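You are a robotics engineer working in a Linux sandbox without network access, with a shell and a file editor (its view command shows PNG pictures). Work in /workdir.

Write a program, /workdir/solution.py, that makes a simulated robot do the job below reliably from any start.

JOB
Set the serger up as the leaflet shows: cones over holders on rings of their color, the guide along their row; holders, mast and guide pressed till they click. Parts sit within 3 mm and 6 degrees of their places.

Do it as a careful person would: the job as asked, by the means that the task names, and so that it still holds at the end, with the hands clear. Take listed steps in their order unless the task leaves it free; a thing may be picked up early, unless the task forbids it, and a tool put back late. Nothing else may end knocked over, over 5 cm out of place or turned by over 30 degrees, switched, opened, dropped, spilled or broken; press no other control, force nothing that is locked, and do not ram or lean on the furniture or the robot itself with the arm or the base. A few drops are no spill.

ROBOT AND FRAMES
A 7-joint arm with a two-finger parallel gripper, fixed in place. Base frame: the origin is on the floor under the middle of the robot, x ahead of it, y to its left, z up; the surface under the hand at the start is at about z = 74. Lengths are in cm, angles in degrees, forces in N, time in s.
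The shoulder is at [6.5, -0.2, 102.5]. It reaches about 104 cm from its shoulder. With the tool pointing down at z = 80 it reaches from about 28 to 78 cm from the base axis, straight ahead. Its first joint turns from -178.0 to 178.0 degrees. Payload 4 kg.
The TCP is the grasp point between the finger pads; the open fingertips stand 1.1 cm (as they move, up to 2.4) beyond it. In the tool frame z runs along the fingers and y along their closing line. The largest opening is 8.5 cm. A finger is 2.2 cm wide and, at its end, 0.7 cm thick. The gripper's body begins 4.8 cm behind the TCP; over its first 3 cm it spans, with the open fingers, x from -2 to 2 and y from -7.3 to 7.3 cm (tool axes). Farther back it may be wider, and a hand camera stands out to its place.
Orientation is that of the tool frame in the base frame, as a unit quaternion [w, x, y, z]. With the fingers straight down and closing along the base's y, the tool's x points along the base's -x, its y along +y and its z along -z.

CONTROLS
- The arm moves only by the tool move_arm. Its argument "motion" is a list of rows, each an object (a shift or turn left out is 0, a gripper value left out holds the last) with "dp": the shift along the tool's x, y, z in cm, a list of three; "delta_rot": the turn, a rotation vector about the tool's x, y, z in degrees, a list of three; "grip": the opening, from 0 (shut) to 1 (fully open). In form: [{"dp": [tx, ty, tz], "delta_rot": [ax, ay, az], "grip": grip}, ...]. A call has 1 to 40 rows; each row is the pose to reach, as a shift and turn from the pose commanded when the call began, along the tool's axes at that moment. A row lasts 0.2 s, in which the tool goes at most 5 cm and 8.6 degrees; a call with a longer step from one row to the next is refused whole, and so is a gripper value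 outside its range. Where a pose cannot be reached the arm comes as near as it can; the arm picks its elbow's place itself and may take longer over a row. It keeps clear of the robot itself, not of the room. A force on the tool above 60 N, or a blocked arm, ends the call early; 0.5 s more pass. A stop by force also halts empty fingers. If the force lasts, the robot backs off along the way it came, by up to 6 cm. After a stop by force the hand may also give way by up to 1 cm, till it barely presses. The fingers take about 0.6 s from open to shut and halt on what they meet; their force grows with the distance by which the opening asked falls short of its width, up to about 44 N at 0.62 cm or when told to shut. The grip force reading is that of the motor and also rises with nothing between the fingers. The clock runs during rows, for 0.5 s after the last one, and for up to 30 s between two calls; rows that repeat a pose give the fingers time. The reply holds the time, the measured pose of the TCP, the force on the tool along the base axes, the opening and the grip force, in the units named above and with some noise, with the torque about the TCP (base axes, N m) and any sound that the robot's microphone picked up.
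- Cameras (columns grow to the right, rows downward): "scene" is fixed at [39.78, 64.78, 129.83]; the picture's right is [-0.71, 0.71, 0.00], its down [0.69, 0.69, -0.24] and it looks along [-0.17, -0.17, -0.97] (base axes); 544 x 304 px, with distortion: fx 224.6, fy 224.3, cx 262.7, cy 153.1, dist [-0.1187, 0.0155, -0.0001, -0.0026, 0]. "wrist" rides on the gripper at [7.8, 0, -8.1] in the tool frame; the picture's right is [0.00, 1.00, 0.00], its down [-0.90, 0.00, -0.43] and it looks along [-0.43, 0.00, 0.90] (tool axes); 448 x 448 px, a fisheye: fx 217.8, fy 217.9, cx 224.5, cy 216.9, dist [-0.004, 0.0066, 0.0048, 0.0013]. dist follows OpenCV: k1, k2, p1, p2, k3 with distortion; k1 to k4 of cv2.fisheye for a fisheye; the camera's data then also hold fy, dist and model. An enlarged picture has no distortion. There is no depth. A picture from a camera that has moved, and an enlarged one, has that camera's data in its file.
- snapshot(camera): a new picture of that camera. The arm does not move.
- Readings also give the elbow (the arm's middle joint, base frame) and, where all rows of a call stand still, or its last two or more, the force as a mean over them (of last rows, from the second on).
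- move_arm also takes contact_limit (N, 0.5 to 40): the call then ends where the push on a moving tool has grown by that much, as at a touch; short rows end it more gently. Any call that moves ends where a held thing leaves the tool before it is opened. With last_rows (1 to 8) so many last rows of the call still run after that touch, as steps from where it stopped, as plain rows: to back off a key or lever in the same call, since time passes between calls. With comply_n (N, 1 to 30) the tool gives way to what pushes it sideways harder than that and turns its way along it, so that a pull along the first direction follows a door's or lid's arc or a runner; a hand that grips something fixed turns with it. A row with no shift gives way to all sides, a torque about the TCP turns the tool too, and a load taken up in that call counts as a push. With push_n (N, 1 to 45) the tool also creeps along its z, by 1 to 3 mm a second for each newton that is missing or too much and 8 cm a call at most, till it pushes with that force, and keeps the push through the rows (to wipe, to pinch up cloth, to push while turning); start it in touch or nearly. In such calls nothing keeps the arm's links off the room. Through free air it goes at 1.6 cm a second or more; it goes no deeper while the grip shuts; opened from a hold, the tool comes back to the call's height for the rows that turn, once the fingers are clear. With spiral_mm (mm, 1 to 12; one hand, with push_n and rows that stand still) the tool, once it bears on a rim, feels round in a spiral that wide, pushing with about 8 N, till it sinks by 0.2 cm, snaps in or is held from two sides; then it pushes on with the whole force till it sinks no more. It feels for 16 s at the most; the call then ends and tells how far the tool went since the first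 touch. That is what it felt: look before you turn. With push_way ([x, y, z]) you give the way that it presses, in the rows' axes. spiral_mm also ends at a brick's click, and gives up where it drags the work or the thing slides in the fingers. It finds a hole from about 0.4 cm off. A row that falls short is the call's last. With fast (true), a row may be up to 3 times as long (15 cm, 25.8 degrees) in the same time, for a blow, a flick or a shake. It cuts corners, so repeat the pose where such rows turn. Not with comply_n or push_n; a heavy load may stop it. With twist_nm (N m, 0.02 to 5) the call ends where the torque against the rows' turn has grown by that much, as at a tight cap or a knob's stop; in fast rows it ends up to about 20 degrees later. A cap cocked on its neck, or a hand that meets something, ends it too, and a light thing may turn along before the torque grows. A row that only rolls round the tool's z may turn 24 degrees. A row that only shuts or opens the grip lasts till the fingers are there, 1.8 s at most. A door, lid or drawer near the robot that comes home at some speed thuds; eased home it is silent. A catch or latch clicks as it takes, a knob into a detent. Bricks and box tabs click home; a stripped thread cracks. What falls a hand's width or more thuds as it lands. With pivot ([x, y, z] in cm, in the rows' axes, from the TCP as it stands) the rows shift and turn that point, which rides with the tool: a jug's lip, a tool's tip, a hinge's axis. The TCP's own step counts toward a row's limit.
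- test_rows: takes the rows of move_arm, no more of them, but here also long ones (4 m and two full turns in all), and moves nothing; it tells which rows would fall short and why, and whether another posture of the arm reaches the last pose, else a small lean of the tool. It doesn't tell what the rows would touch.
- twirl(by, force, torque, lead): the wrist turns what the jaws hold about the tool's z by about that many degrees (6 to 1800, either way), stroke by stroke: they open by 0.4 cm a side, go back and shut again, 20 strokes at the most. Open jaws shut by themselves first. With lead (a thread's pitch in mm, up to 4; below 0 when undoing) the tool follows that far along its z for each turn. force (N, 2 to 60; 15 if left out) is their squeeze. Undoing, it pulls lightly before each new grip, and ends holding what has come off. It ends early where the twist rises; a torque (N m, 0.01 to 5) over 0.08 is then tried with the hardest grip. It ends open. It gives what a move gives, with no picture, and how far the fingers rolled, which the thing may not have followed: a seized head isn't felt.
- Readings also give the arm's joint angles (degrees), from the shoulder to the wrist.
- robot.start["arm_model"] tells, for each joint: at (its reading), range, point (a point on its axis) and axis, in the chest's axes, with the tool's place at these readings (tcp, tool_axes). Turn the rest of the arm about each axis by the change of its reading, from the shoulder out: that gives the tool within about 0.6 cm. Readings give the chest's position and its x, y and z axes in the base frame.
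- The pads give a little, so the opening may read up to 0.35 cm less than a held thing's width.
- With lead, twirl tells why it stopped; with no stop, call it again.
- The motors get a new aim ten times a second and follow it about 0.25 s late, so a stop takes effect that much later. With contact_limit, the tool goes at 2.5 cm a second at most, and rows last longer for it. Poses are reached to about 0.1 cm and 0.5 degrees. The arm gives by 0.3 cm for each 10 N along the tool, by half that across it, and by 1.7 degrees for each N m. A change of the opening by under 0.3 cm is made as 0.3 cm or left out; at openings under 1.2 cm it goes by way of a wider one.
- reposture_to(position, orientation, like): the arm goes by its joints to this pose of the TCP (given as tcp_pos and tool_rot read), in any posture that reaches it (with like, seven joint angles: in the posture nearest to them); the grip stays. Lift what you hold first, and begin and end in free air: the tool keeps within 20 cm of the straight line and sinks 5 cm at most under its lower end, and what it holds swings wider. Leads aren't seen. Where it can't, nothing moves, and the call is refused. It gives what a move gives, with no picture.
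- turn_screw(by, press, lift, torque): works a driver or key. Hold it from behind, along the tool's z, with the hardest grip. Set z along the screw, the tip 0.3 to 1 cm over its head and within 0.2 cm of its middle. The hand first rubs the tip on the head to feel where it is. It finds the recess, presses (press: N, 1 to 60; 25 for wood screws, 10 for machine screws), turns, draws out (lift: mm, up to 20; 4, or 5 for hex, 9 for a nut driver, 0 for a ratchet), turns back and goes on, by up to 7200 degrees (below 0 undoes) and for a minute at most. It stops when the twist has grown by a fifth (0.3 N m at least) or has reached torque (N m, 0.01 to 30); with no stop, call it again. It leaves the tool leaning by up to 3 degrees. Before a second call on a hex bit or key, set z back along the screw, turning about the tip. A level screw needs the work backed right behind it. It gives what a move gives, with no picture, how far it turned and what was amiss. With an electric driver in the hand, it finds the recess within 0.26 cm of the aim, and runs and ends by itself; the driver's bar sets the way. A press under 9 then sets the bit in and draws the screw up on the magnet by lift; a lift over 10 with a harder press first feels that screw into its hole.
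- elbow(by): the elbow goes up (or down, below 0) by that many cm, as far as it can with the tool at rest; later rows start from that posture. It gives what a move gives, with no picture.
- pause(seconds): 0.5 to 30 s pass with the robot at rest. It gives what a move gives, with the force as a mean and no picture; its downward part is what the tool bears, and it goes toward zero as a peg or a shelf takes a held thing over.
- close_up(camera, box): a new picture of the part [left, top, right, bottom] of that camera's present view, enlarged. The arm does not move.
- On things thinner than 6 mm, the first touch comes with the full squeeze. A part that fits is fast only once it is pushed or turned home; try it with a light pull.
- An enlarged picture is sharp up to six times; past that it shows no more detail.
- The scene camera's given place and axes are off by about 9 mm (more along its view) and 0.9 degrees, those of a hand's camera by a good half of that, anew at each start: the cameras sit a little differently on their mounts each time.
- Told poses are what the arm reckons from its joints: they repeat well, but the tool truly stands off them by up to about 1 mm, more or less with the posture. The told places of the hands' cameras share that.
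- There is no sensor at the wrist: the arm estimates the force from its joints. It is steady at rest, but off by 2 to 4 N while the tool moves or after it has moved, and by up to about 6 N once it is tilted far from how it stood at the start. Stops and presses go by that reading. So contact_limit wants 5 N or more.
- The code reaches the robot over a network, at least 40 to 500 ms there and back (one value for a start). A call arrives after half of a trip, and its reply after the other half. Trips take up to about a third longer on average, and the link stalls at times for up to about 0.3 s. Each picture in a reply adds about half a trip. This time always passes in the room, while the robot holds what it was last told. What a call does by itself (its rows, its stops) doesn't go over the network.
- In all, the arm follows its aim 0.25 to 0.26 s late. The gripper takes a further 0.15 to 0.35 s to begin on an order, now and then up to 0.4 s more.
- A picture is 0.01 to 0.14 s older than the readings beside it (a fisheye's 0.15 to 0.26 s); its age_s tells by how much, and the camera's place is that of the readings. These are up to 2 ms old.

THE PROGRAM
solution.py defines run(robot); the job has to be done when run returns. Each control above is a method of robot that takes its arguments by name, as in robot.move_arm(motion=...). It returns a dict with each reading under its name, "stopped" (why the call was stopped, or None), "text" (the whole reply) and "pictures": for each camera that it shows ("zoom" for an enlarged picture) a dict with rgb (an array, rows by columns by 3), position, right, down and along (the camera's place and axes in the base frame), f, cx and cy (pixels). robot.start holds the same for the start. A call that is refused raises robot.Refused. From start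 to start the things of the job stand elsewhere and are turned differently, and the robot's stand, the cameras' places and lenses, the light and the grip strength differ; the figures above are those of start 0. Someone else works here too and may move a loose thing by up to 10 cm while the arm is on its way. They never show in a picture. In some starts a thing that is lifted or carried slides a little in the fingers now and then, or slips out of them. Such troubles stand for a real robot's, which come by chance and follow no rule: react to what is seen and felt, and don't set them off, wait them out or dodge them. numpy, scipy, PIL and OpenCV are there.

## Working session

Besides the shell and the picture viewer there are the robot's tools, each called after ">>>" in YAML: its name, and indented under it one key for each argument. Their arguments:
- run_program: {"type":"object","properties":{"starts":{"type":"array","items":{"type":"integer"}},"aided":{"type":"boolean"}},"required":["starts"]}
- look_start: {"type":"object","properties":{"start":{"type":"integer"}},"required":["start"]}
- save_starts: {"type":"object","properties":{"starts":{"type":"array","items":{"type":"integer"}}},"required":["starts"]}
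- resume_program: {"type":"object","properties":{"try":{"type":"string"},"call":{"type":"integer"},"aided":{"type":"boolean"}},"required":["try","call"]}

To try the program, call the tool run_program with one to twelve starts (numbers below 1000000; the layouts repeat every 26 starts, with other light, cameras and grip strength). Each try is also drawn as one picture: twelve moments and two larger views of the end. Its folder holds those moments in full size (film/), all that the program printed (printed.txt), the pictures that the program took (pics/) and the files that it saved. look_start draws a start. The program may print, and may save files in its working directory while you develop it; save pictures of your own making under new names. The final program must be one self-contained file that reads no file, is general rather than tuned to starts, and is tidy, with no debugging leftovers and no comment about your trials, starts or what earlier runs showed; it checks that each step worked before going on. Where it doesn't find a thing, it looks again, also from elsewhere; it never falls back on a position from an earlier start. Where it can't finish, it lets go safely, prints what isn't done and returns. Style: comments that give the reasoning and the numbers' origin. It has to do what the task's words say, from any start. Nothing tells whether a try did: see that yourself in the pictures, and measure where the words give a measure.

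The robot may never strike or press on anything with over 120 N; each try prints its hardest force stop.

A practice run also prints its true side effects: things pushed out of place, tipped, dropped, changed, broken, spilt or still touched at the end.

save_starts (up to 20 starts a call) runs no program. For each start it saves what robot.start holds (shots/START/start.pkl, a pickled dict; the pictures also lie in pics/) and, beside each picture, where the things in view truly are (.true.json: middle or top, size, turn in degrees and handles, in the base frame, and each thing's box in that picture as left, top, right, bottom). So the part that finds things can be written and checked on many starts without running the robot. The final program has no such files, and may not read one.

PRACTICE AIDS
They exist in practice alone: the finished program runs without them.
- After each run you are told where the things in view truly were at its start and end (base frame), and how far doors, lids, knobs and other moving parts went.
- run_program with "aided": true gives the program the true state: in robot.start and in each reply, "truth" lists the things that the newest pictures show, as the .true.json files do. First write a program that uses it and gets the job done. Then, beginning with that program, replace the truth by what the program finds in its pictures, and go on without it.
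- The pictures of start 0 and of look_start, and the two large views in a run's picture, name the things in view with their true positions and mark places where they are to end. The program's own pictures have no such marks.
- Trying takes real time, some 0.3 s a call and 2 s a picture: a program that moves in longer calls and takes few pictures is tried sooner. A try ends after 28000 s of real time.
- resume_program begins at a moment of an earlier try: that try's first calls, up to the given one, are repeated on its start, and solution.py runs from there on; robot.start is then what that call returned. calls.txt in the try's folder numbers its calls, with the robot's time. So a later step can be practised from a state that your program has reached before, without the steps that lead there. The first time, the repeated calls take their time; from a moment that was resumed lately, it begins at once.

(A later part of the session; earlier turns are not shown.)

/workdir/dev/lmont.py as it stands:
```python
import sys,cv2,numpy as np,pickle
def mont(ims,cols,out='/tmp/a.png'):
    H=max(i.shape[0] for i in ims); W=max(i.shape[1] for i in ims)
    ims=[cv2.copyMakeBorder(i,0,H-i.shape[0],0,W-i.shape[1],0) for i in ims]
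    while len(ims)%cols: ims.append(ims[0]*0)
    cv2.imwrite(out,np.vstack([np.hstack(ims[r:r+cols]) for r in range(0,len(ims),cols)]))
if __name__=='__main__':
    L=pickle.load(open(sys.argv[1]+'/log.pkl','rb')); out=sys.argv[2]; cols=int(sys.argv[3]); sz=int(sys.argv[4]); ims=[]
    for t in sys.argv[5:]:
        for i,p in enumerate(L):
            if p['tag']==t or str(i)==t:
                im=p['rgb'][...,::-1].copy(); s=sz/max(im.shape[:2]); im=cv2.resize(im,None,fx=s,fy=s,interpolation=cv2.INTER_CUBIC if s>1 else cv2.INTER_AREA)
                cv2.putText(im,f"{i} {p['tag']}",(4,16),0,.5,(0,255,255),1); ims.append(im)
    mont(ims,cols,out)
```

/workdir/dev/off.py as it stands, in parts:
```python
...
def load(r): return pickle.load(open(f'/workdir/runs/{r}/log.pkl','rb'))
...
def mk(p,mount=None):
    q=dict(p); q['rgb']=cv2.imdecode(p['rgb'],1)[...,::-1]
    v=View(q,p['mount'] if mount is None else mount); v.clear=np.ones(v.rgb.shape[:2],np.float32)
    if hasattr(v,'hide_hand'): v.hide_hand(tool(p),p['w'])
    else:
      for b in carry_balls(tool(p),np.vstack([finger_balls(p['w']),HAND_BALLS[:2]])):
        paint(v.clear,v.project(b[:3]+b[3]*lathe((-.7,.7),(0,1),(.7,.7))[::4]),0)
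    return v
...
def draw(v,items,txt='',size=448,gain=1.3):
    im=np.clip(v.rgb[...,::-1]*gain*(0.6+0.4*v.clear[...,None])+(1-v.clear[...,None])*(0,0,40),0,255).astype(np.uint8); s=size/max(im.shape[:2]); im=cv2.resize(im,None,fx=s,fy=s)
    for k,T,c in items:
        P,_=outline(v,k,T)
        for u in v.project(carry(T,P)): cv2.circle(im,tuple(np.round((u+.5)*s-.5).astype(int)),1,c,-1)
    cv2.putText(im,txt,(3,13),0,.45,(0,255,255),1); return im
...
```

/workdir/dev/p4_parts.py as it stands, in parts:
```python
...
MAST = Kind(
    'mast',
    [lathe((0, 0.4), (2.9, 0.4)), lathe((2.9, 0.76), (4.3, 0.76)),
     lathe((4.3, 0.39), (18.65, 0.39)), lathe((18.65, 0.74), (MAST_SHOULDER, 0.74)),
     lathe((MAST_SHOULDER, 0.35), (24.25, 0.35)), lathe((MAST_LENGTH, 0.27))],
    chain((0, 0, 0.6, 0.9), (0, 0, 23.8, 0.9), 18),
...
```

>>> run_program:
  starts: [26,29,32,35,38,41]
  aided: true

```text
start 26: the program ran to its end; ended at 1620 s after 912 calls; force stops 0; side effects: none; picture: runs/026_start26/film.png
truly, at the start (base frame, cm): serger cone middle [9.2, 78.3, 79.6], turned 28.0 degrees; serger cone middle [10.4, 64.3, 79.6], turned -37.0 degrees; serger cone middle [11.0, 46.4, 79.6], turned 48.0 degrees; serger cone middle [17.5, 55.6, 79.6], turned 43.0 degrees; trim catcher middle [65.6, 27.8, 76.5], turned 20.0 degrees; cone holder middle [-1.7, 66.0, 76.0], turned 37.0 degrees; cone holder middle [21.8, 45.1, 76.0], turned -30.0 degrees; cone holder middle [52.5, 58.2, 76.0], turned -32.0 degrees; cone holder middle [30.1, 53.3, 76.0], turned -51.0 degrees; thread mast middle [24.8, 69.8, 87.0], turned -48.0 degrees; thread guide middle [69.1, 8.8, 75.2], turned 33.0 degrees
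truly, at the end (base frame, cm): serger cone middle [27.4, 36.0, 82.8], turned -31.0 degrees; serger cone middle [32.7, 41.4, 82.8], turned -66.0 degrees; serger cone middle [38.1, 46.7, 82.8], turned 49.0 degrees; serger cone middle [43.5, 52.2, 82.8], turned 44.0 degrees; trim catcher middle [83.5, 17.5, 76.5], turned 34.0 degrees; thread mast middle [38.9, 40.7, 89.8], turned 94.0 degrees; thread guide middle [38.9, 40.7, 101.5], turned -135.0 degrees
holder: DROPPED
holder: DROPPED
mast: DROPPED
mast: the fingers did not close on it
mast: it slipped out of the fingers
trim catcher: DROPPED
trim catcher: the hand met something on its way down
trim catcher: the hand met something on its way down
trim catcher: the hand met something on its way down
trim catcher: the hand met something on its way down
trim catcher: the hand met something on its way down
trim catcher: the hand met something on its way down
trim catcher: the hand met something on its way down
trim catcher: the hand met something on its way down
LOST the trim catcher could not be seated
The serger is set up.

start 29: the program ran to its end; ended at 1344 s after 642 calls; force stops 0; side effects: sg holder3 on the floor; picture: runs/026_start29/film.png
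truly, at the start (base frame, cm): serger cone middle [11.8, 41.6, 79.6], turned -103.0 degrees; serger cone middle [6.1, 78.9, 79.6], turned 1.0 degrees; serger cone middle [26.4, 62.2, 79.6], turned 120.0 degrees; serger cone middle [0.1, 69.7, 79.6], turned 33.0 degrees; trim catcher middle [70.3, 19.2, 76.5], turned -90.0 degrees; cone holder middle [6.1, 56.0, 76.0], turned -24.0 degrees; cone holder middle [0.5, 50.2, 76.0], turned 27.0 degrees; cone holder middle [-10.8, 68.6, 76.0], turned 121.0 degrees; cone holder middle [17.4, 52.1, 76.0], turned -33.0 degrees; thread mast middle [15.0, 69.5, 87.0], turned -35.0 degrees; thread guide middle [54.1, 21.2, 75.2], turned -137.0 degrees
truly, at the end (base frame, cm): serger cone middle [20.4, 36.1, 82.8], turned -104.0 degrees; serger cone middle [25.8, 41.5, 82.8], turned -90.0 degrees; serger cone middle [31.1, 46.9, 82.8], turned 135.0 degrees; serger cone middle [36.6, 52.3, 82.8], turned -42.0 degrees; trim catcher middle [70.3, 19.2, 76.5], turned -90.0 degrees; cone holder middle [31.2, 46.7, 79.2], turned 40.0 degrees; thread mast middle [24.2, 56.2, 76.5], turned -86.0 degrees; thread guide middle [54.1, 21.2, 75.2], turned -137.0 degrees
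holder: DROPPED
holder: DROPPED
holder: the fingers did not close on it
holder: things are no longer where they were
holder: it slipped out of the fingers
holder: the fingers did not close on it
holder: it cannot be made out in the fingers
LOST the holder could not be seated
red cone: things are no longer where they were
mast: DROPPED
mast: there is no room for the hand
mast: there is no room for the hand
mast: there is no room for the hand
mast: there is no room for the hand
mast: there is no room for the hand
mast: there is no room for the hand
mast: there is no room for the hand
mast: there is no room for the hand
LOST the mast could not be seated
trim catcher: the arm stopped short (out of reach)
trim catcher: the arm stopped short (out of reach)
trim catcher: the arm stopped short (out of reach)
trim catcher: the arm stopped short (out of reach)
trim catcher: the arm stopped short (out of reach)
trim catcher: the arm stopped short (out of reach)
trim catcher: the arm stopped short (out of reach)
trim catcher: the arm stopped short (out of reach)
trim catcher: the arm stopped short (out of reach)
LOST the trim catcher could not be seated
Stopped: the arm stopped short (out of reach).
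Not in place: mast, trim catcher, guide

start 32: the program ran to its end; ended at 1348 s after 589 calls; force stops 0; side effects: none; picture: runs/026_start32/film.png
truly, at the start (base frame, cm): serger cone middle [42.4, 58.8, 79.6], turned 34.0 degrees; serger cone middle [42.4, 26.6, 79.6], turned 116.0 degrees; serger cone middle [66.6, 45.1, 79.6], turned 15.0 degrees; serger cone middle [42.8, 48.5, 79.6], turned 131.0 degrees; trim catcher middle [40.0, -32.1, 76.5], turned 33.0 degrees; cone holder middle [54.7, 23.2, 76.0], turned -121.0 degrees; cone holder middle [32.8, 40.2, 76.0], turned -151.0 degrees; cone holder middle [66.8, 26.0, 76.0], turned -98.0 degrees; cone holder middle [63.7, 36.3, 76.0], turned 170.0 degrees; thread mast middle [51.4, 37.0, 87.0], turned -90.0 degrees; mast block middle [51.4, 37.0, 75.7], turned -90.0 degrees
truly, at the end (base frame, cm): serger cone middle [40.0, 16.0, 82.8], turned 3.0 degrees; serger cone middle [47.5, 16.0, 82.8], turned 131.0 degrees; serger cone middle [55.1, 16.0, 82.8], turned -45.0 degrees; serger cone middle [62.8, 16.0, 82.8], turned 117.0 degrees; trim catcher middle [32.3, -25.1, 76.5], turned 14.0 degrees; thread mast middle [30.6, 30.0, 74.5], turned 108.0 degrees; thread guide middle [65.2, -20.2, 75.2], turned 1.0 degrees
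holder: DROPPED
holder: DROPPED
mast: DROPPED
mast: there is no room for the hand
mast: there is no room for the hand
mast: there is no room for the hand
mast: there is no room for the hand
mast: there is no room for the hand
mast: there is no room for the hand
mast: there is no room for the hand
mast: there is no room for the hand
LOST the mast could not be seated
trim catcher: DROPPED
trim catcher: the hand met something on its way down
trim catcher: the hand met something on its way down
trim catcher: the hand met something on its way down
trim catcher: the hand met something on its way down
trim catcher: the hand met something on its way down
trim catcher: the hand met something on its way down
trim catcher: the hand met something on its way down
trim catcher: the hand met something on its way down
LOST the trim catcher could not be seated
Not in place: mast, guide

start 35: the program ran to its end; ended at 1159 s after 686 calls; force stops 0; side effects: none; picture: runs/026_start35/film.png
truly, at the start (base frame, cm): serger cone middle [61.6, 58.8, 79.6], turned 109.0 degrees; serger cone middle [52.4, 33.9, 79.6], turned -90.0 degrees; serger cone middle [48.3, 45.6, 79.6], turned -62.0 degrees; serger cone middle [46.0, 56.0, 79.6], turned 108.0 degrees; trim catcher middle [56.3, -34.5, 76.5], turned -66.0 degrees; cone holder middle [37.5, 27.0, 76.0], turned 48.0 degrees; cone holder middle [71.0, 25.9, 76.0], turned -106.0 degrees; cone holder middle [46.9, 23.0, 76.0], turned -2.0 degrees; cone holder middle [60.7, 29.0, 76.0], turned 95.0 degrees; thread mast middle [59.9, 44.3, 87.0], turned -53.0 degrees; thread guide middle [60.8, -17.6, 75.2], turned 3.0 degrees
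truly, at the end (base frame, cm): serger cone middle [40.0, 16.1, 82.8], turned 65.0 degrees; serger cone middle [47.5, 16.0, 82.8], turned -105.0 degrees; serger cone middle [55.1, 16.0, 82.8], turned -62.0 degrees; serger cone middle [62.7, 16.0, 82.8], turned 93.0 degrees; trim catcher middle [43.4, -10.7, 77.5], turned 1.0 degrees; cone holder middle [58.4, 24.5, 75.8], turned 131.0 degrees; thread mast middle [51.3, 11.3, 89.8], turned 55.0 degrees; thread guide middle [51.3, 11.3, 101.5], turned 180.0 degrees
holder: DROPPED
holder: DROPPED
holder: there is no room for the hand at its place
holder: things are no longer where they were
holder: there is no room for the hand at its place
holder: there is no room for the hand at its place
LOST the holder could not be seated
mast: DROPPED
mast: things are no longer where they were
trim catcher: DROPPED
The serger is set up.

start 38: the program ran to its end; ended at 2824 s after 946 calls; force stops 0; side effects: none; picture: runs/026_start38/film.png
truly, at the start (base frame, cm): serger cone middle [51.8, 43.1, 79.6], turned -104.0 degrees; serger cone middle [39.9, 61.1, 79.6], turned 62.0 degrees; serger cone middle [57.0, 66.8, 79.6], turned -71.0 degrees; serger cone middle [63.8, 34.9, 79.6], turned -174.0 degrees; cone holder middle [39.9, 47.9, 76.0], turned 151.0 degrees; cone holder middle [49.7, 35.1, 76.0], turned -89.0 degrees; cone holder middle [43.5, 27.1, 76.0], turned -158.0 degrees; cone holder middle [77.3, 19.8, 76.0], turned 24.0 degrees; thread mast middle [59.4, 55.2, 87.0], turned -116.0 degrees; thread guide middle [52.8, -20.3, 75.2], turned 148.0 degrees
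truly, at the end (base frame, cm): serger cone middle [44.9, 21.0, 82.8], turned -120.0 degrees; serger cone middle [52.6, 21.0, 82.8], turned 0.0 degrees; serger cone middle [60.1, 21.0, 82.8], turned -100.0 degrees; serger cone middle [67.7, 20.9, 82.8], turned -158.0 degrees; trim catcher middle [60.6, -9.2, 76.5], turned -1.0 degrees; cone holder middle [47.4, 39.2, 75.8], turned -15.0 degrees; thread mast middle [62.4, 33.0, 76.5], turned -165.0 degrees; thread guide middle [52.8, -20.3, 75.2], turned 148.0 degrees
holder: DROPPED
holder: DROPPED
holder: it slipped out of the fingers
holder: things are no longer where they were
holder: the fingers did not close on it
LOST the holder is nowhere to be seen
green cone: it slipped out of the fingers
mast: DROPPED
mast: there is no room for the hand
mast: there is no room for the hand
mast: there is no room for the hand
mast: there is no room for the hand
mast: there is no room for the hand
mast: there is no room for the hand
mast: there is no room for the hand
mast: there is no room for the hand
LOST the mast could not be seated
trim catcher: DROPPED
trim catcher: the hand met something on its way down
trim catcher: the hand met something on its way down
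trim catcher: the hand met something on its way down
trim catcher: the hand met something on its way down
trim catcher: the hand met something on its way down
trim catcher: the hand met something on its way down
trim catcher: the hand met something on its way down
trim catcher: the hand met something on its way down
LOST the trim catcher could not be seated
Not in place: mast, guide, holder

start 41: the program ran to its end; ended at 2868 s after 1108 calls; force stops 0; side effects: sg holder2 on the floor; picture: runs/026_start41/film.png
truly, at the start (base frame, cm): serger cone middle [46.4, 37.5, 79.6], turned -87.0 degrees; serger cone middle [38.2, 41.5, 79.6], turned -86.0 degrees; serger cone middle [36.3, 28.3, 79.6], turned -79.0 degrees; serger cone middle [51.6, 52.1, 79.6], turned 39.0 degrees; cone holder middle [70.7, 24.5, 76.0], turned 100.0 degrees; cone holder middle [47.7, 64.1, 76.0], turned 36.0 degrees; cone holder middle [70.7, 15.4, 76.0], turned -123.0 degrees; cone holder middle [47.0, 26.7, 76.0], turned -20.0 degrees; thread mast middle [59.7, 41.3, 87.0], turned -81.0 degrees; thread guide middle [68.3, -11.5, 75.2], turned -169.0 degrees; mast block middle [59.7, 41.3, 75.7], turned -81.0 degrees
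truly, at the end (base frame, cm): serger cone middle [39.7, 15.9, 82.8], turned -103.0 degrees; serger cone middle [47.7, 15.9, 82.8], turned -100.0 degrees; serger cone middle [55.2, 16.1, 82.8], turned -80.0 degrees; serger cone middle [62.7, 16.1, 82.8], turned 38.0 degrees; trim catcher middle [75.9, -28.5, 76.5], turned 91.0 degrees; cone holder middle [-49.4, 27.2, 2.4], turned -52.0 degrees; thread mast middle [46.3, 24.8, 76.7], turned 161.0 degrees; thread guide middle [68.3, -11.5, 75.2], turned -169.0 degrees
holder: DROPPED
holder: DROPPED
holder: things are no longer where they were
holder: things are no longer where they were
holder: things are no longer where they were
LOST the holder is nowhere to be seen
mast: DROPPED
mast: things are no longer where they were
mast: things are no longer where they were
mast: things are no longer where they were
mast: things are no longer where they were
mast: things are no longer where they were
mast: things are no longer where they were
mast: things are no longer where they were
mast: things are no longer where they were
LOST the mast could not be seated
trim catcher: DROPPED
trim catcher: the hand met something on its way down
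trim catcher: the hand met something on its way down
trim catcher: the hand met something on its way down
trim catcher: the hand met something on its way down
trim catcher: the hand met something on its way down
trim catcher: the hand met something on its way down
trim catcher: the hand met something on its way down
trim catcher: the hand met something on its way down
LOST the trim catcher could not be seated
Not in place: guide
```

```bash
cd /workdir; cat > dev/ar.sh <<'E'
# ar.sh RUN pattern nth before after
n=$(grep -n -- "$2" /workdir/runs/$1/log.txt | sed -n "$3p" | cut -d: -f1)
sed -n "$((n-$4)),$((n+$5))p" /workdir/runs/$1/log.txt | grep -vE "hover|let_go|settle" | sed -E "s/(_inst>)?install>//; s/_carry>//; s/ j3=-?[0-9]+//; s/\{'contact_limit': 7.0\}//; s/'stopped': 'stopped in //; s/ +/ /g; s/, /,/g; s/\[ /[/g; s/ \]/]/g; s/moved.*truth/truth/; s/moved.*//; s/ [0-9]+s / /; s/(pic [0-9]+).*/\1/" | cut -c1-150 | awk '/ pic /{printf "%s",$0; next} {print}'
E
sh dev/ar.sh 026_start32 "catcher: DROPPED" 1 0 34; echo;  sh dev/ar.sh 026_start29 "catcher: the arm stopped" 1 3 0;  grep -m1 -B2 "catcher: the arm stopped" runs/026_start29/log.txt | cut -c1-330
```

```text
>>> trim catcher: DROPPED
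 #408 pic 147 #409 pic 148 fit trim catcher 0.49 at [-20.55 -41.34 0.] tilt 0.0 truth off [0. 0.16 0.] tilt 88
 #411 pic 149 #413 pic 150 #415 pic 151 #417 pic 152 fit trim catcher 0.52 at [-20.54 -41.14 -0.67] tilt 4.9 truth off [-0.07 0.16 -0.67] tilt 88
 fit trim catcher 0.83 at [-20.02 -43.88 2.6] tilt 89.0 truth off [-0.06 0.05 0.14] tilt 88
 fit trim catcher 0.51 at [-16.11 -40.38 0.34] tilt 87.7 truth off [2. 0.57 -2.06] tilt 88
 fit trim catcher 0.52 at [-20.63 -41.15 -0.77] tilt 4.4 truth off [-0.11 0.16 -0.77] tilt 88
 fit trim catcher 0.83 at [-20.02 -43.89 2.61] tilt 89.0 truth off [-0.05 0.04 0.16] tilt 88
 fit trim catcher 0.48 at [-15.94 -40.33 0.59] tilt 91.2 truth off [2.17 0.6 -1.96] tilt 88
 fit trim catcher 0.52 at [-20.63 -41.18 -0.77] tilt 4.0 truth off [-0.11 0.14 -0.77] tilt 88
 fit trim catcher 0.83 at [-20.02 -43.89 2.59] tilt 88.9 truth off [-0.05 0.04 0.14] tilt 88
 fit trim catcher 0.58 at [-21.07 -41.39 0.41] tilt 92.2 truth off [1.94 0.59 -2.19] tilt 88
 fit trim catcher 0.48 at [-20.62 -41.5 -0.34] tilt 2.3 truth off [0.04 -0. -0.33] tilt 88
 fit trim catcher 0.68 at [-21.22 -39.01 2.27] tilt 91.3 truth off [-0.09 0.05 -0.28] tilt 88
 fit trim catcher 0.33 at [-16.23 -40.51 5.45] tilt 87.3 truth off [1.87 0.51 3.07] tilt 88
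 fit trim catcher 0.51 at [-20.58 -41.15 -0.63] tilt 4.7 truth off [-0.09 0.16 -0.64] tilt 88
 fit trim catcher 0.83 at [-20.02 -43.89 2.6] tilt 88.9 truth off [-0.05 0.05 0.15] tilt 88
 fit trim catcher 0.48 at [-18.31 -43.53 4.2] tilt 88.5 truth off [1.66 0.39 1.77] tilt 88
 fit trim catcher 0.54 at [-20.63 -41.18 -0.79] tilt 4.1 truth off [-0.1 0.15 -0.79] tilt 88
 fit trim catcher 0.83 at [-20.02 -43.89 2.6] tilt 89.0 truth off [-0.05 0.05 0.15] tilt 88
 fit trim catcher 0.26 at [-22.94 -42.14 7.93] tilt 84.6 truth off [0.04 -0.09 5.66] tilt 88
 fit trim catcher 0.83 at [-20.02 -43.89 2.6] tilt 89.0 truth off [-0.05 0.05 0.15] tilt 88

 #593 pick>grip p[9.78,39.67,119.17] a[84.8,15.0,-0.1] F[-0.7,-0.6,1.7] w1.83 f0 
 #594 pick p[9.78,39.67,119.17] a[84.8,15.0,-0.1] F[-0.6,-0.5,1.7] w1.83 f0 {'out of reach,approached as far as the arm can': "row 2 (row 2: the arm w
>>> trim catcher: the arm stopped short (out of reach)
  #593 1255s _inst>install>pick>grip p[9.78, 39.67, 119.17] a[84.8, 15.0, -0.1] F[-0.7, -0.6, 1.7] w1.83 f0 j3=82  
  #594 1256s _inst>install>pick p[9.78, 39.67, 119.17] a[84.8, 15.0, -0.1] F[-0.6, -0.5, 1.7] w1.83 f0 j3=82  {'out of reach, approached as far as the arm can': "row 2 (row 2: the arm would meet the robot's body; short by 2.7 cm and 5.0 degrees)"}
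>>> trim catcher: the arm stopped short (out of reach)
```

```bash
cd /workdir; sh dev/ar.sh 026_start32 "catcher: the hand met" 1 9 0;  sh dev/ar.sh 026_start41 "catcher: the hand met" 1 5 0; echo; grep -nE "unwind|out of reach" runs/026_start29/log.txt | head -5 | cut -c1-260; n=$(grep -nE "out of reach" runs/026_start29/log.txt | head -1 | cut -d: -f1); sed -n "$((n-16)),$((n))p" runs/026_start29/log.txt | grep -v " fit \| pic " | cut -c1-170; grep -c unwind runs/026*/log.txt
```

```text
 #419 pick p[25.29,-24.49,88.31] a[-76.5,-11.1,0.7] F[-1.4,-0.2,1.3] w1.85 f0 
 #420 pic 153 #421 pic 154 fit trim catcher 0.67 at [-20.01 -43.92 2.6] tilt 89.0 truth off [-0.04 0.01 0.15] tilt 88
 #422 pick>feel p[25.25,-24.59,83.36] a[-77.1,-11.2,0.8] F[-2.3,0.2,1.2] w1.85 f0 
 #423 pic 155 #424 pic 156 fit trim catcher 0.68 at [-20.06 -43.94 2.6] tilt 89.0 truth off [-0.08 -0. 0.15] tilt 88
 #425 pick>feel p[25.09,-24.5,80.94] a[-77.1,-11.2,0.8] F[-2.5,1.4,3.6] w1.89 f0 {row 8: TOUCH'}
>>> trim catcher: the hand met something on its way down
 #946 pick>feel p[76.84,-22.63,83.45] a[0.5,13.1,-1.6] F[2.6,1.2,-2.0] w1.84 f0 
 #947 pic 428 #948 pic 429 fit trim catcher 0.67 at [21.51 -43.48 2.44] tilt 86.9 truth off [-0.03 0.1 0.07] tilt 88
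 #949 pick>feel p[76.94,-22.7,81.66] a[0.5,13.0,-1.6] F[1.6,0.5,1.4] w1.84 f0 {row 7: TOUCH'}
>>> trim catcher: the hand met something on its way down

2:  #2 7s find_serger>unwind p[46.78, 18.97, 116.51] a[25.1, 20.0, 0.2] F[0.1, 0.3, 1.1] w8.53 f0 j3=-8  
150:  #107 258s _inst>install>search>scan>hover>unwind p[1.5, 40.32, 110.96] a[96.3, 15.4, 0.0] F[1.1, -0.1, 1.1] w8.53 f0 j3=-18  
435:  #301 618s _inst>install>search>scan>hover p[8.38, 46.82, 110.92] a[87.3, 14.8, -0.6] F[1.2, -0.3, 1.3] w8.53 f0 j3=36  {'out of reach, approached as far as the arm can': "row 4 (row 4: the arm would meet the robot's body; short by 1.2 cm and 1.0 degrees)
437:  #303 635s _inst>install>search>scan>hover>unwind p[16.6, 42.24, 110.89] a[75.6, 15.1, 0.2] F[0.8, 0.2, 2.2] w8.53 f0 j3=-12  
651:  #435 919s _inst>install>search>scan>hover>unwind p[23.25, 52.6, 111.0] a[71.9, 15.1, 0.1] F[0.6, -0.1, 2.1] w8.53 f0 j3=-2  
  #291 609s _inst>install>search>scan>hover p[11.39, 49.81, 111.01] a[121.9, 22.9, -7.2] F[0.9, 1.3, 1.4] w1.28 f0 j3=2  
  #292 612s _inst>install>search>scan>hover p[16.64, 42.26, 111.01] a[75.6, 14.9, 0.1] F[0.0, 0.9, 1.8] w1.28 f0 j3=36  
  #293 613s _inst>install>search>scan>hover>grip p[16.63, 42.27, 111.0] a[75.6, 14.8, 0.2] F[0.1, 0.9, 1.8] w8.53 f0 j3=36  
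  #301 618s _inst>install>search>scan>hover p[8.38, 46.82, 110.92] a[87.3, 14.8, -0.6] F[1.2, -0.3, 1.3] w8.53 f0 j3=36  {'out of reach, approached as far as the arm can'
runs/026_start26/log.txt:2
runs/026_start29/log.txt:4
runs/026_start32/log.txt:1
runs/026_start35/log.txt:2
runs/026_start38/log.txt:2
runs/026_start41/log.txt:5
```

```bash
cd /workdir; grep -nE "out of reach" runs/026_start29/log.txt | head -4 | cut -c1-150; n=$(grep -nE "out of reach" runs/026_start29/log.txt | sed -n 2p | cut -d: -f1); sed -n "$((n-22)),$((n))p" runs/026_start29/log.txt | grep -v " fit \| pic " | sed 's/_inst>install>//' | cut -c1-130; grep -l "out of reach" runs/0[12]*/log.txt; ls runs/026_start29/film
```

```text
435:  #301 618s _inst>install>search>scan>hover p[8.38, 46.82, 110.92] a[87.3, 14.8, -0.6] F[1.2, -0.3, 1.3] w8.53 f0 j3=36  {'out of reach, approache
850:  #571 1171s _inst>install>search>scan>hover p[9.8, 39.66, 119.17] a[84.9, 14.9, -0.1] F[-0.1, -0.7, 1.2] w8.53 f0 j3=82  {'out of reach, approach
853:  #573 1181s _inst>install>free_the_hand>let_go>go p[9.78, 39.67, 119.17] a[84.8, 15.0, -0.1] F[-0.4, -0.6, 1.7] w8.53 f0 j3=82  {'out of reach, a
854:  #574 1182s _inst>install>search>scan>hover p[9.78, 39.67, 119.17] a[84.8, 15.0, -0.1] F[-0.5, -0.6, 1.7] w8.53 f0 j3=82  {'out of reach, approac
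  #561 1117s search>scan>hover p[13.0, 52.83, 110.95] a[82.5, 15.5, 0.2] F[1.6, -0.4, 2.5] w8.53 f0 j3=-10  
  #563 1134s search>scan>find_fallen>hover p[24.09, 49.76, 111.06] a[69.5, 14.8, -0.0] F[-0.4, -0.4, 1.5] w8.53 f0 j3=-6  
  #565 1136s search>scan>find_fallen>hover p[8.93, 59.59, 110.98] a[87.3, 15.0, 0.1] F[-0.1, 0.1, 2.1] w8.53 f0 j3=-10  
  #567 1139s search>scan>find_fallen>hover p[8.85, 38.82, 110.95] a[85.8, 15.0, -0.1] F[0.5, 0.8, 2.3] w8.53 f0 j3=-12  
>>> mast: there is no room for the hand
  #569 1165s free_the_hand>let_go>grip p[8.85, 38.85, 110.96] a[85.8, 15.0, -0.1] F[0.6, 0.7, 2.4] w8.53 f0 j3=-12  
  #570 1170s free_the_hand>let_go>go p[8.83, 38.83, 120.0] a[85.8, 15.0, -0.1] F[0.6, -1.0, 0.9] w8.53 f0 j3=74  
  #571 1171s search>scan>hover p[9.8, 39.66, 119.17] a[84.9, 14.9, -0.1] F[-0.1, -0.7, 1.2] w8.53 f0 j3=82  {'out of reach, approa
runs/022_start12/log.txt
runs/022_start15/log.txt
runs/022_start21/log.txt
runs/022_start22/log.txt
runs/026_start29/log.txt
runs/026_start32/log.txt
00_0s.png
01_39s.png
02_93s.png
03_137s.png
04_247s.png
05_344s.png
06_432s.png
07_594s.png
08_830s.png
09_1024s.png
10_1203s.png
11_1344s.png
```

View /workdir/runs/026_start29/film.png

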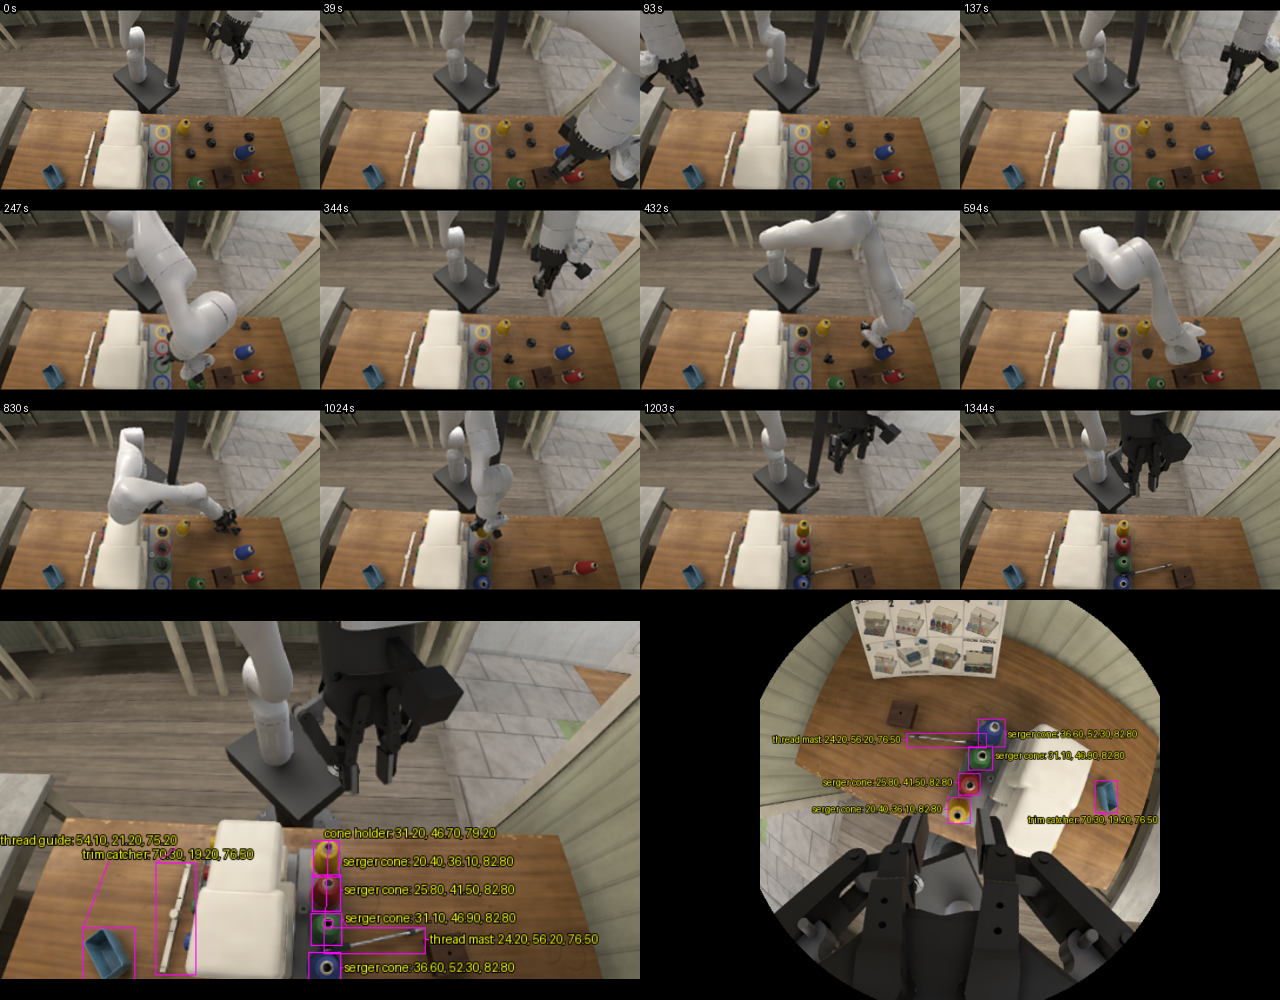

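```bash
cd /workdir; sh dev/ar.sh 026_start29 "holder: the fingers did not" 1 7 0; sh dev/ar.sh 026_start29 "holder: it slipped" 1 8 0; sh dev/ar.sh 026_start35 "at its place" 1 12 3;  sh dev/ar.sh 026_start41 "holder: things are no" 1 7 0; sh dev/ar.sh 026_start26 "mast: the fingers" 1 8 0; sh dev/ar.sh 026_start41 "mast: things" 1 8 0
```

```text
 fit holder 0.66 at [-14.07 35.91 2.38] tilt 109.0 truth off [-0.36 -0.14 -0.07] tilt 113
 #241 pick>feel p[-1.64,58.72,77.22] a[19.5,-43.6,40.9] F[0.1,0.9,2.9] w3.97 f0 
 #246 pick>grip p[-1.6,58.77,77.17] a[19.5,-43.6,40.9] F[-0.7,0.4,2.1] w0.0 f34 
>>> holder: the fingers did not close on it
 #282 pic 115 fit holder 0.53 at [-13.88 36.2 2.71] tilt 117.0 truth off [0.16 0.23 -0.] tilt 113
 #283 pick>feel p[-2.11,61.1,77.16] a[-156.9,36.5,-20.2] F[0.0,0.8,1.6] w3.92 f0 
 #287 pick>grip p[-2.15,61.03,77.26] a[-157.2,36.5,-20.2] F[1.4,1.8,1.9] w1.68 f43 
 #288 pick>go p[-2.14,61.07,79.8] a[-157.3,36.4,-20.0] F[0.1,0.2,-0.7] w0.0 f32 {row 2: the held thing left the tool'}
>>> holder: it slipped out of the fingers
 fit holder 0.58 at [8.72 8.9 2.38] tilt 109.0 truth off [-0.23 0.04 -0.07] tilt 113
 #245 pick>feel p[54.72,24.84,76.64] a[-178.8,-49.0,0.2] F[-0.5,-1.6,1.0] w4.0 f0 
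 #250 pick>grip p[54.8,24.82,76.65] a[-178.9,-49.0,0.0] F[-0.7,-1.7,1.4] w2.24 f46 
 #251 pick>go p[54.81,24.75,82.62] a[-178.9,-49.0,0.0] F[1.8,-0.6,1.1] w2.24 f46 
 #252 pic 106 fit holder 0.53 at [8.67 8.95 8.29] tilt 109.0 truth off [-0.28 0.19 -0.17] tilt 113
 fit holder 0.67 at [8.9 8.96 8.51] tilt 113.5 truth off [0.01 0.2 -0.09] tilt 113
 fit holder 0.68 at [8.9 8.93 8.51] tilt 113.5 truth off [0.01 0.19 -0.09] tilt 113
>>> holder: there is no room for the hand at its place
 #253 free_the_hand>feel p[54.75,24.81,76.61] a[-178.9,-49.0,0.0] F[-0.3,-0.4,4.2] w2.24 f46 {row 15: TOUCH'}
 #203 pic 104 #204 pic 105 fit holder 0.80 at [-4.33 10.63 0.] tilt 0.0 truth off [-0.03 0. 0.] tilt 0
 #205 pick>feel p[47.06,26.67,81.95] a[30.0,0.1,-0.0] F[1.2,0.0,0.6] w4.0 f0 
 #206 pic 106 #207 pic 107 fit holder 0.12 at [-3.62 10.76 0.] tilt 0.0 truth off [-6.61 -0.27 0.] tilt 0
>>> holder: things are no longer where they were
 #371 pic 144 fit mast 0.51 at [-14.19 8.47 1.99] tilt 94.8 truth off [0.27 1.18 0.18] tilt 90
 #372 pick>feel p[22.34,61.19,77.24] a[79.9,-14.5,-16.0] F[-0.3,-1.3,0.8] w3.21 f0 
 #377 pick>grip p[22.28,61.2,77.59] a[79.9,-14.2,-16.0] F[-0.9,-0.1,4.1] w0.0 f26 
>>> mast: the fingers did not close on it
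 fit mast 0.37 at [8.98 3.35 0.79] tilt 2.3 truth off [13.54 -5.19 10.28] tilt 79
 fit mast 0.36 at [9.69 3.6 3.26] tilt 4.4 truth off [13.82 -4.8 12.72] tilt 79
 fit mast 0.38 at [9.03 3.33 0.79] tilt 2.4 truth off [13.57 -5.2 10.28] tilt 79
 #722 pick>grip p[37.53,9.51,111.07] a[16.6,14.9,0.3] F[0.9,-1.4,-1.1] w3.16 f0 
 #723 pick p[59.5,19.79,108.09] a[14.9,1.8,-1.9] F[1.0,-0.4,-2.6] w3.16 f0 
 #724 pic 323 #725 pic 324 fit mast 0.30 at [9.35 3.47 0.79] tilt 2.4 truth off [13.89 -5.06 10.28] tilt 79
>>> mast: things are no longer where they were
```

```bash
cd /workdir/dev; cat > t9.py <<'E'
from off import *
import glob
ims=[]
for r in sorted(glob.glob('/workdir/runs/026*')):
    L=load(r.split('/')[-1]); n=0
    for i,p in enumerate(L):
        A=[a for a in p.get('args',[]) if a[0]=='mast' and a[6]==3]
        if A and n<3 and r[-2:]!='35':
            n+=1; ims.append(draw(mk(p),[(MAST,A[-1][4],(0,255,0))] if n<3 else [],f'{r[-2:]} {i} {A[-1][5]:.2f}',380))
mont([ims[i+3*j] for i in range(3) for j in range(len(ims)//3)],len(ims)//3,'/tmp/a.png')
E
python t9.py
```

```text
(no output)
```

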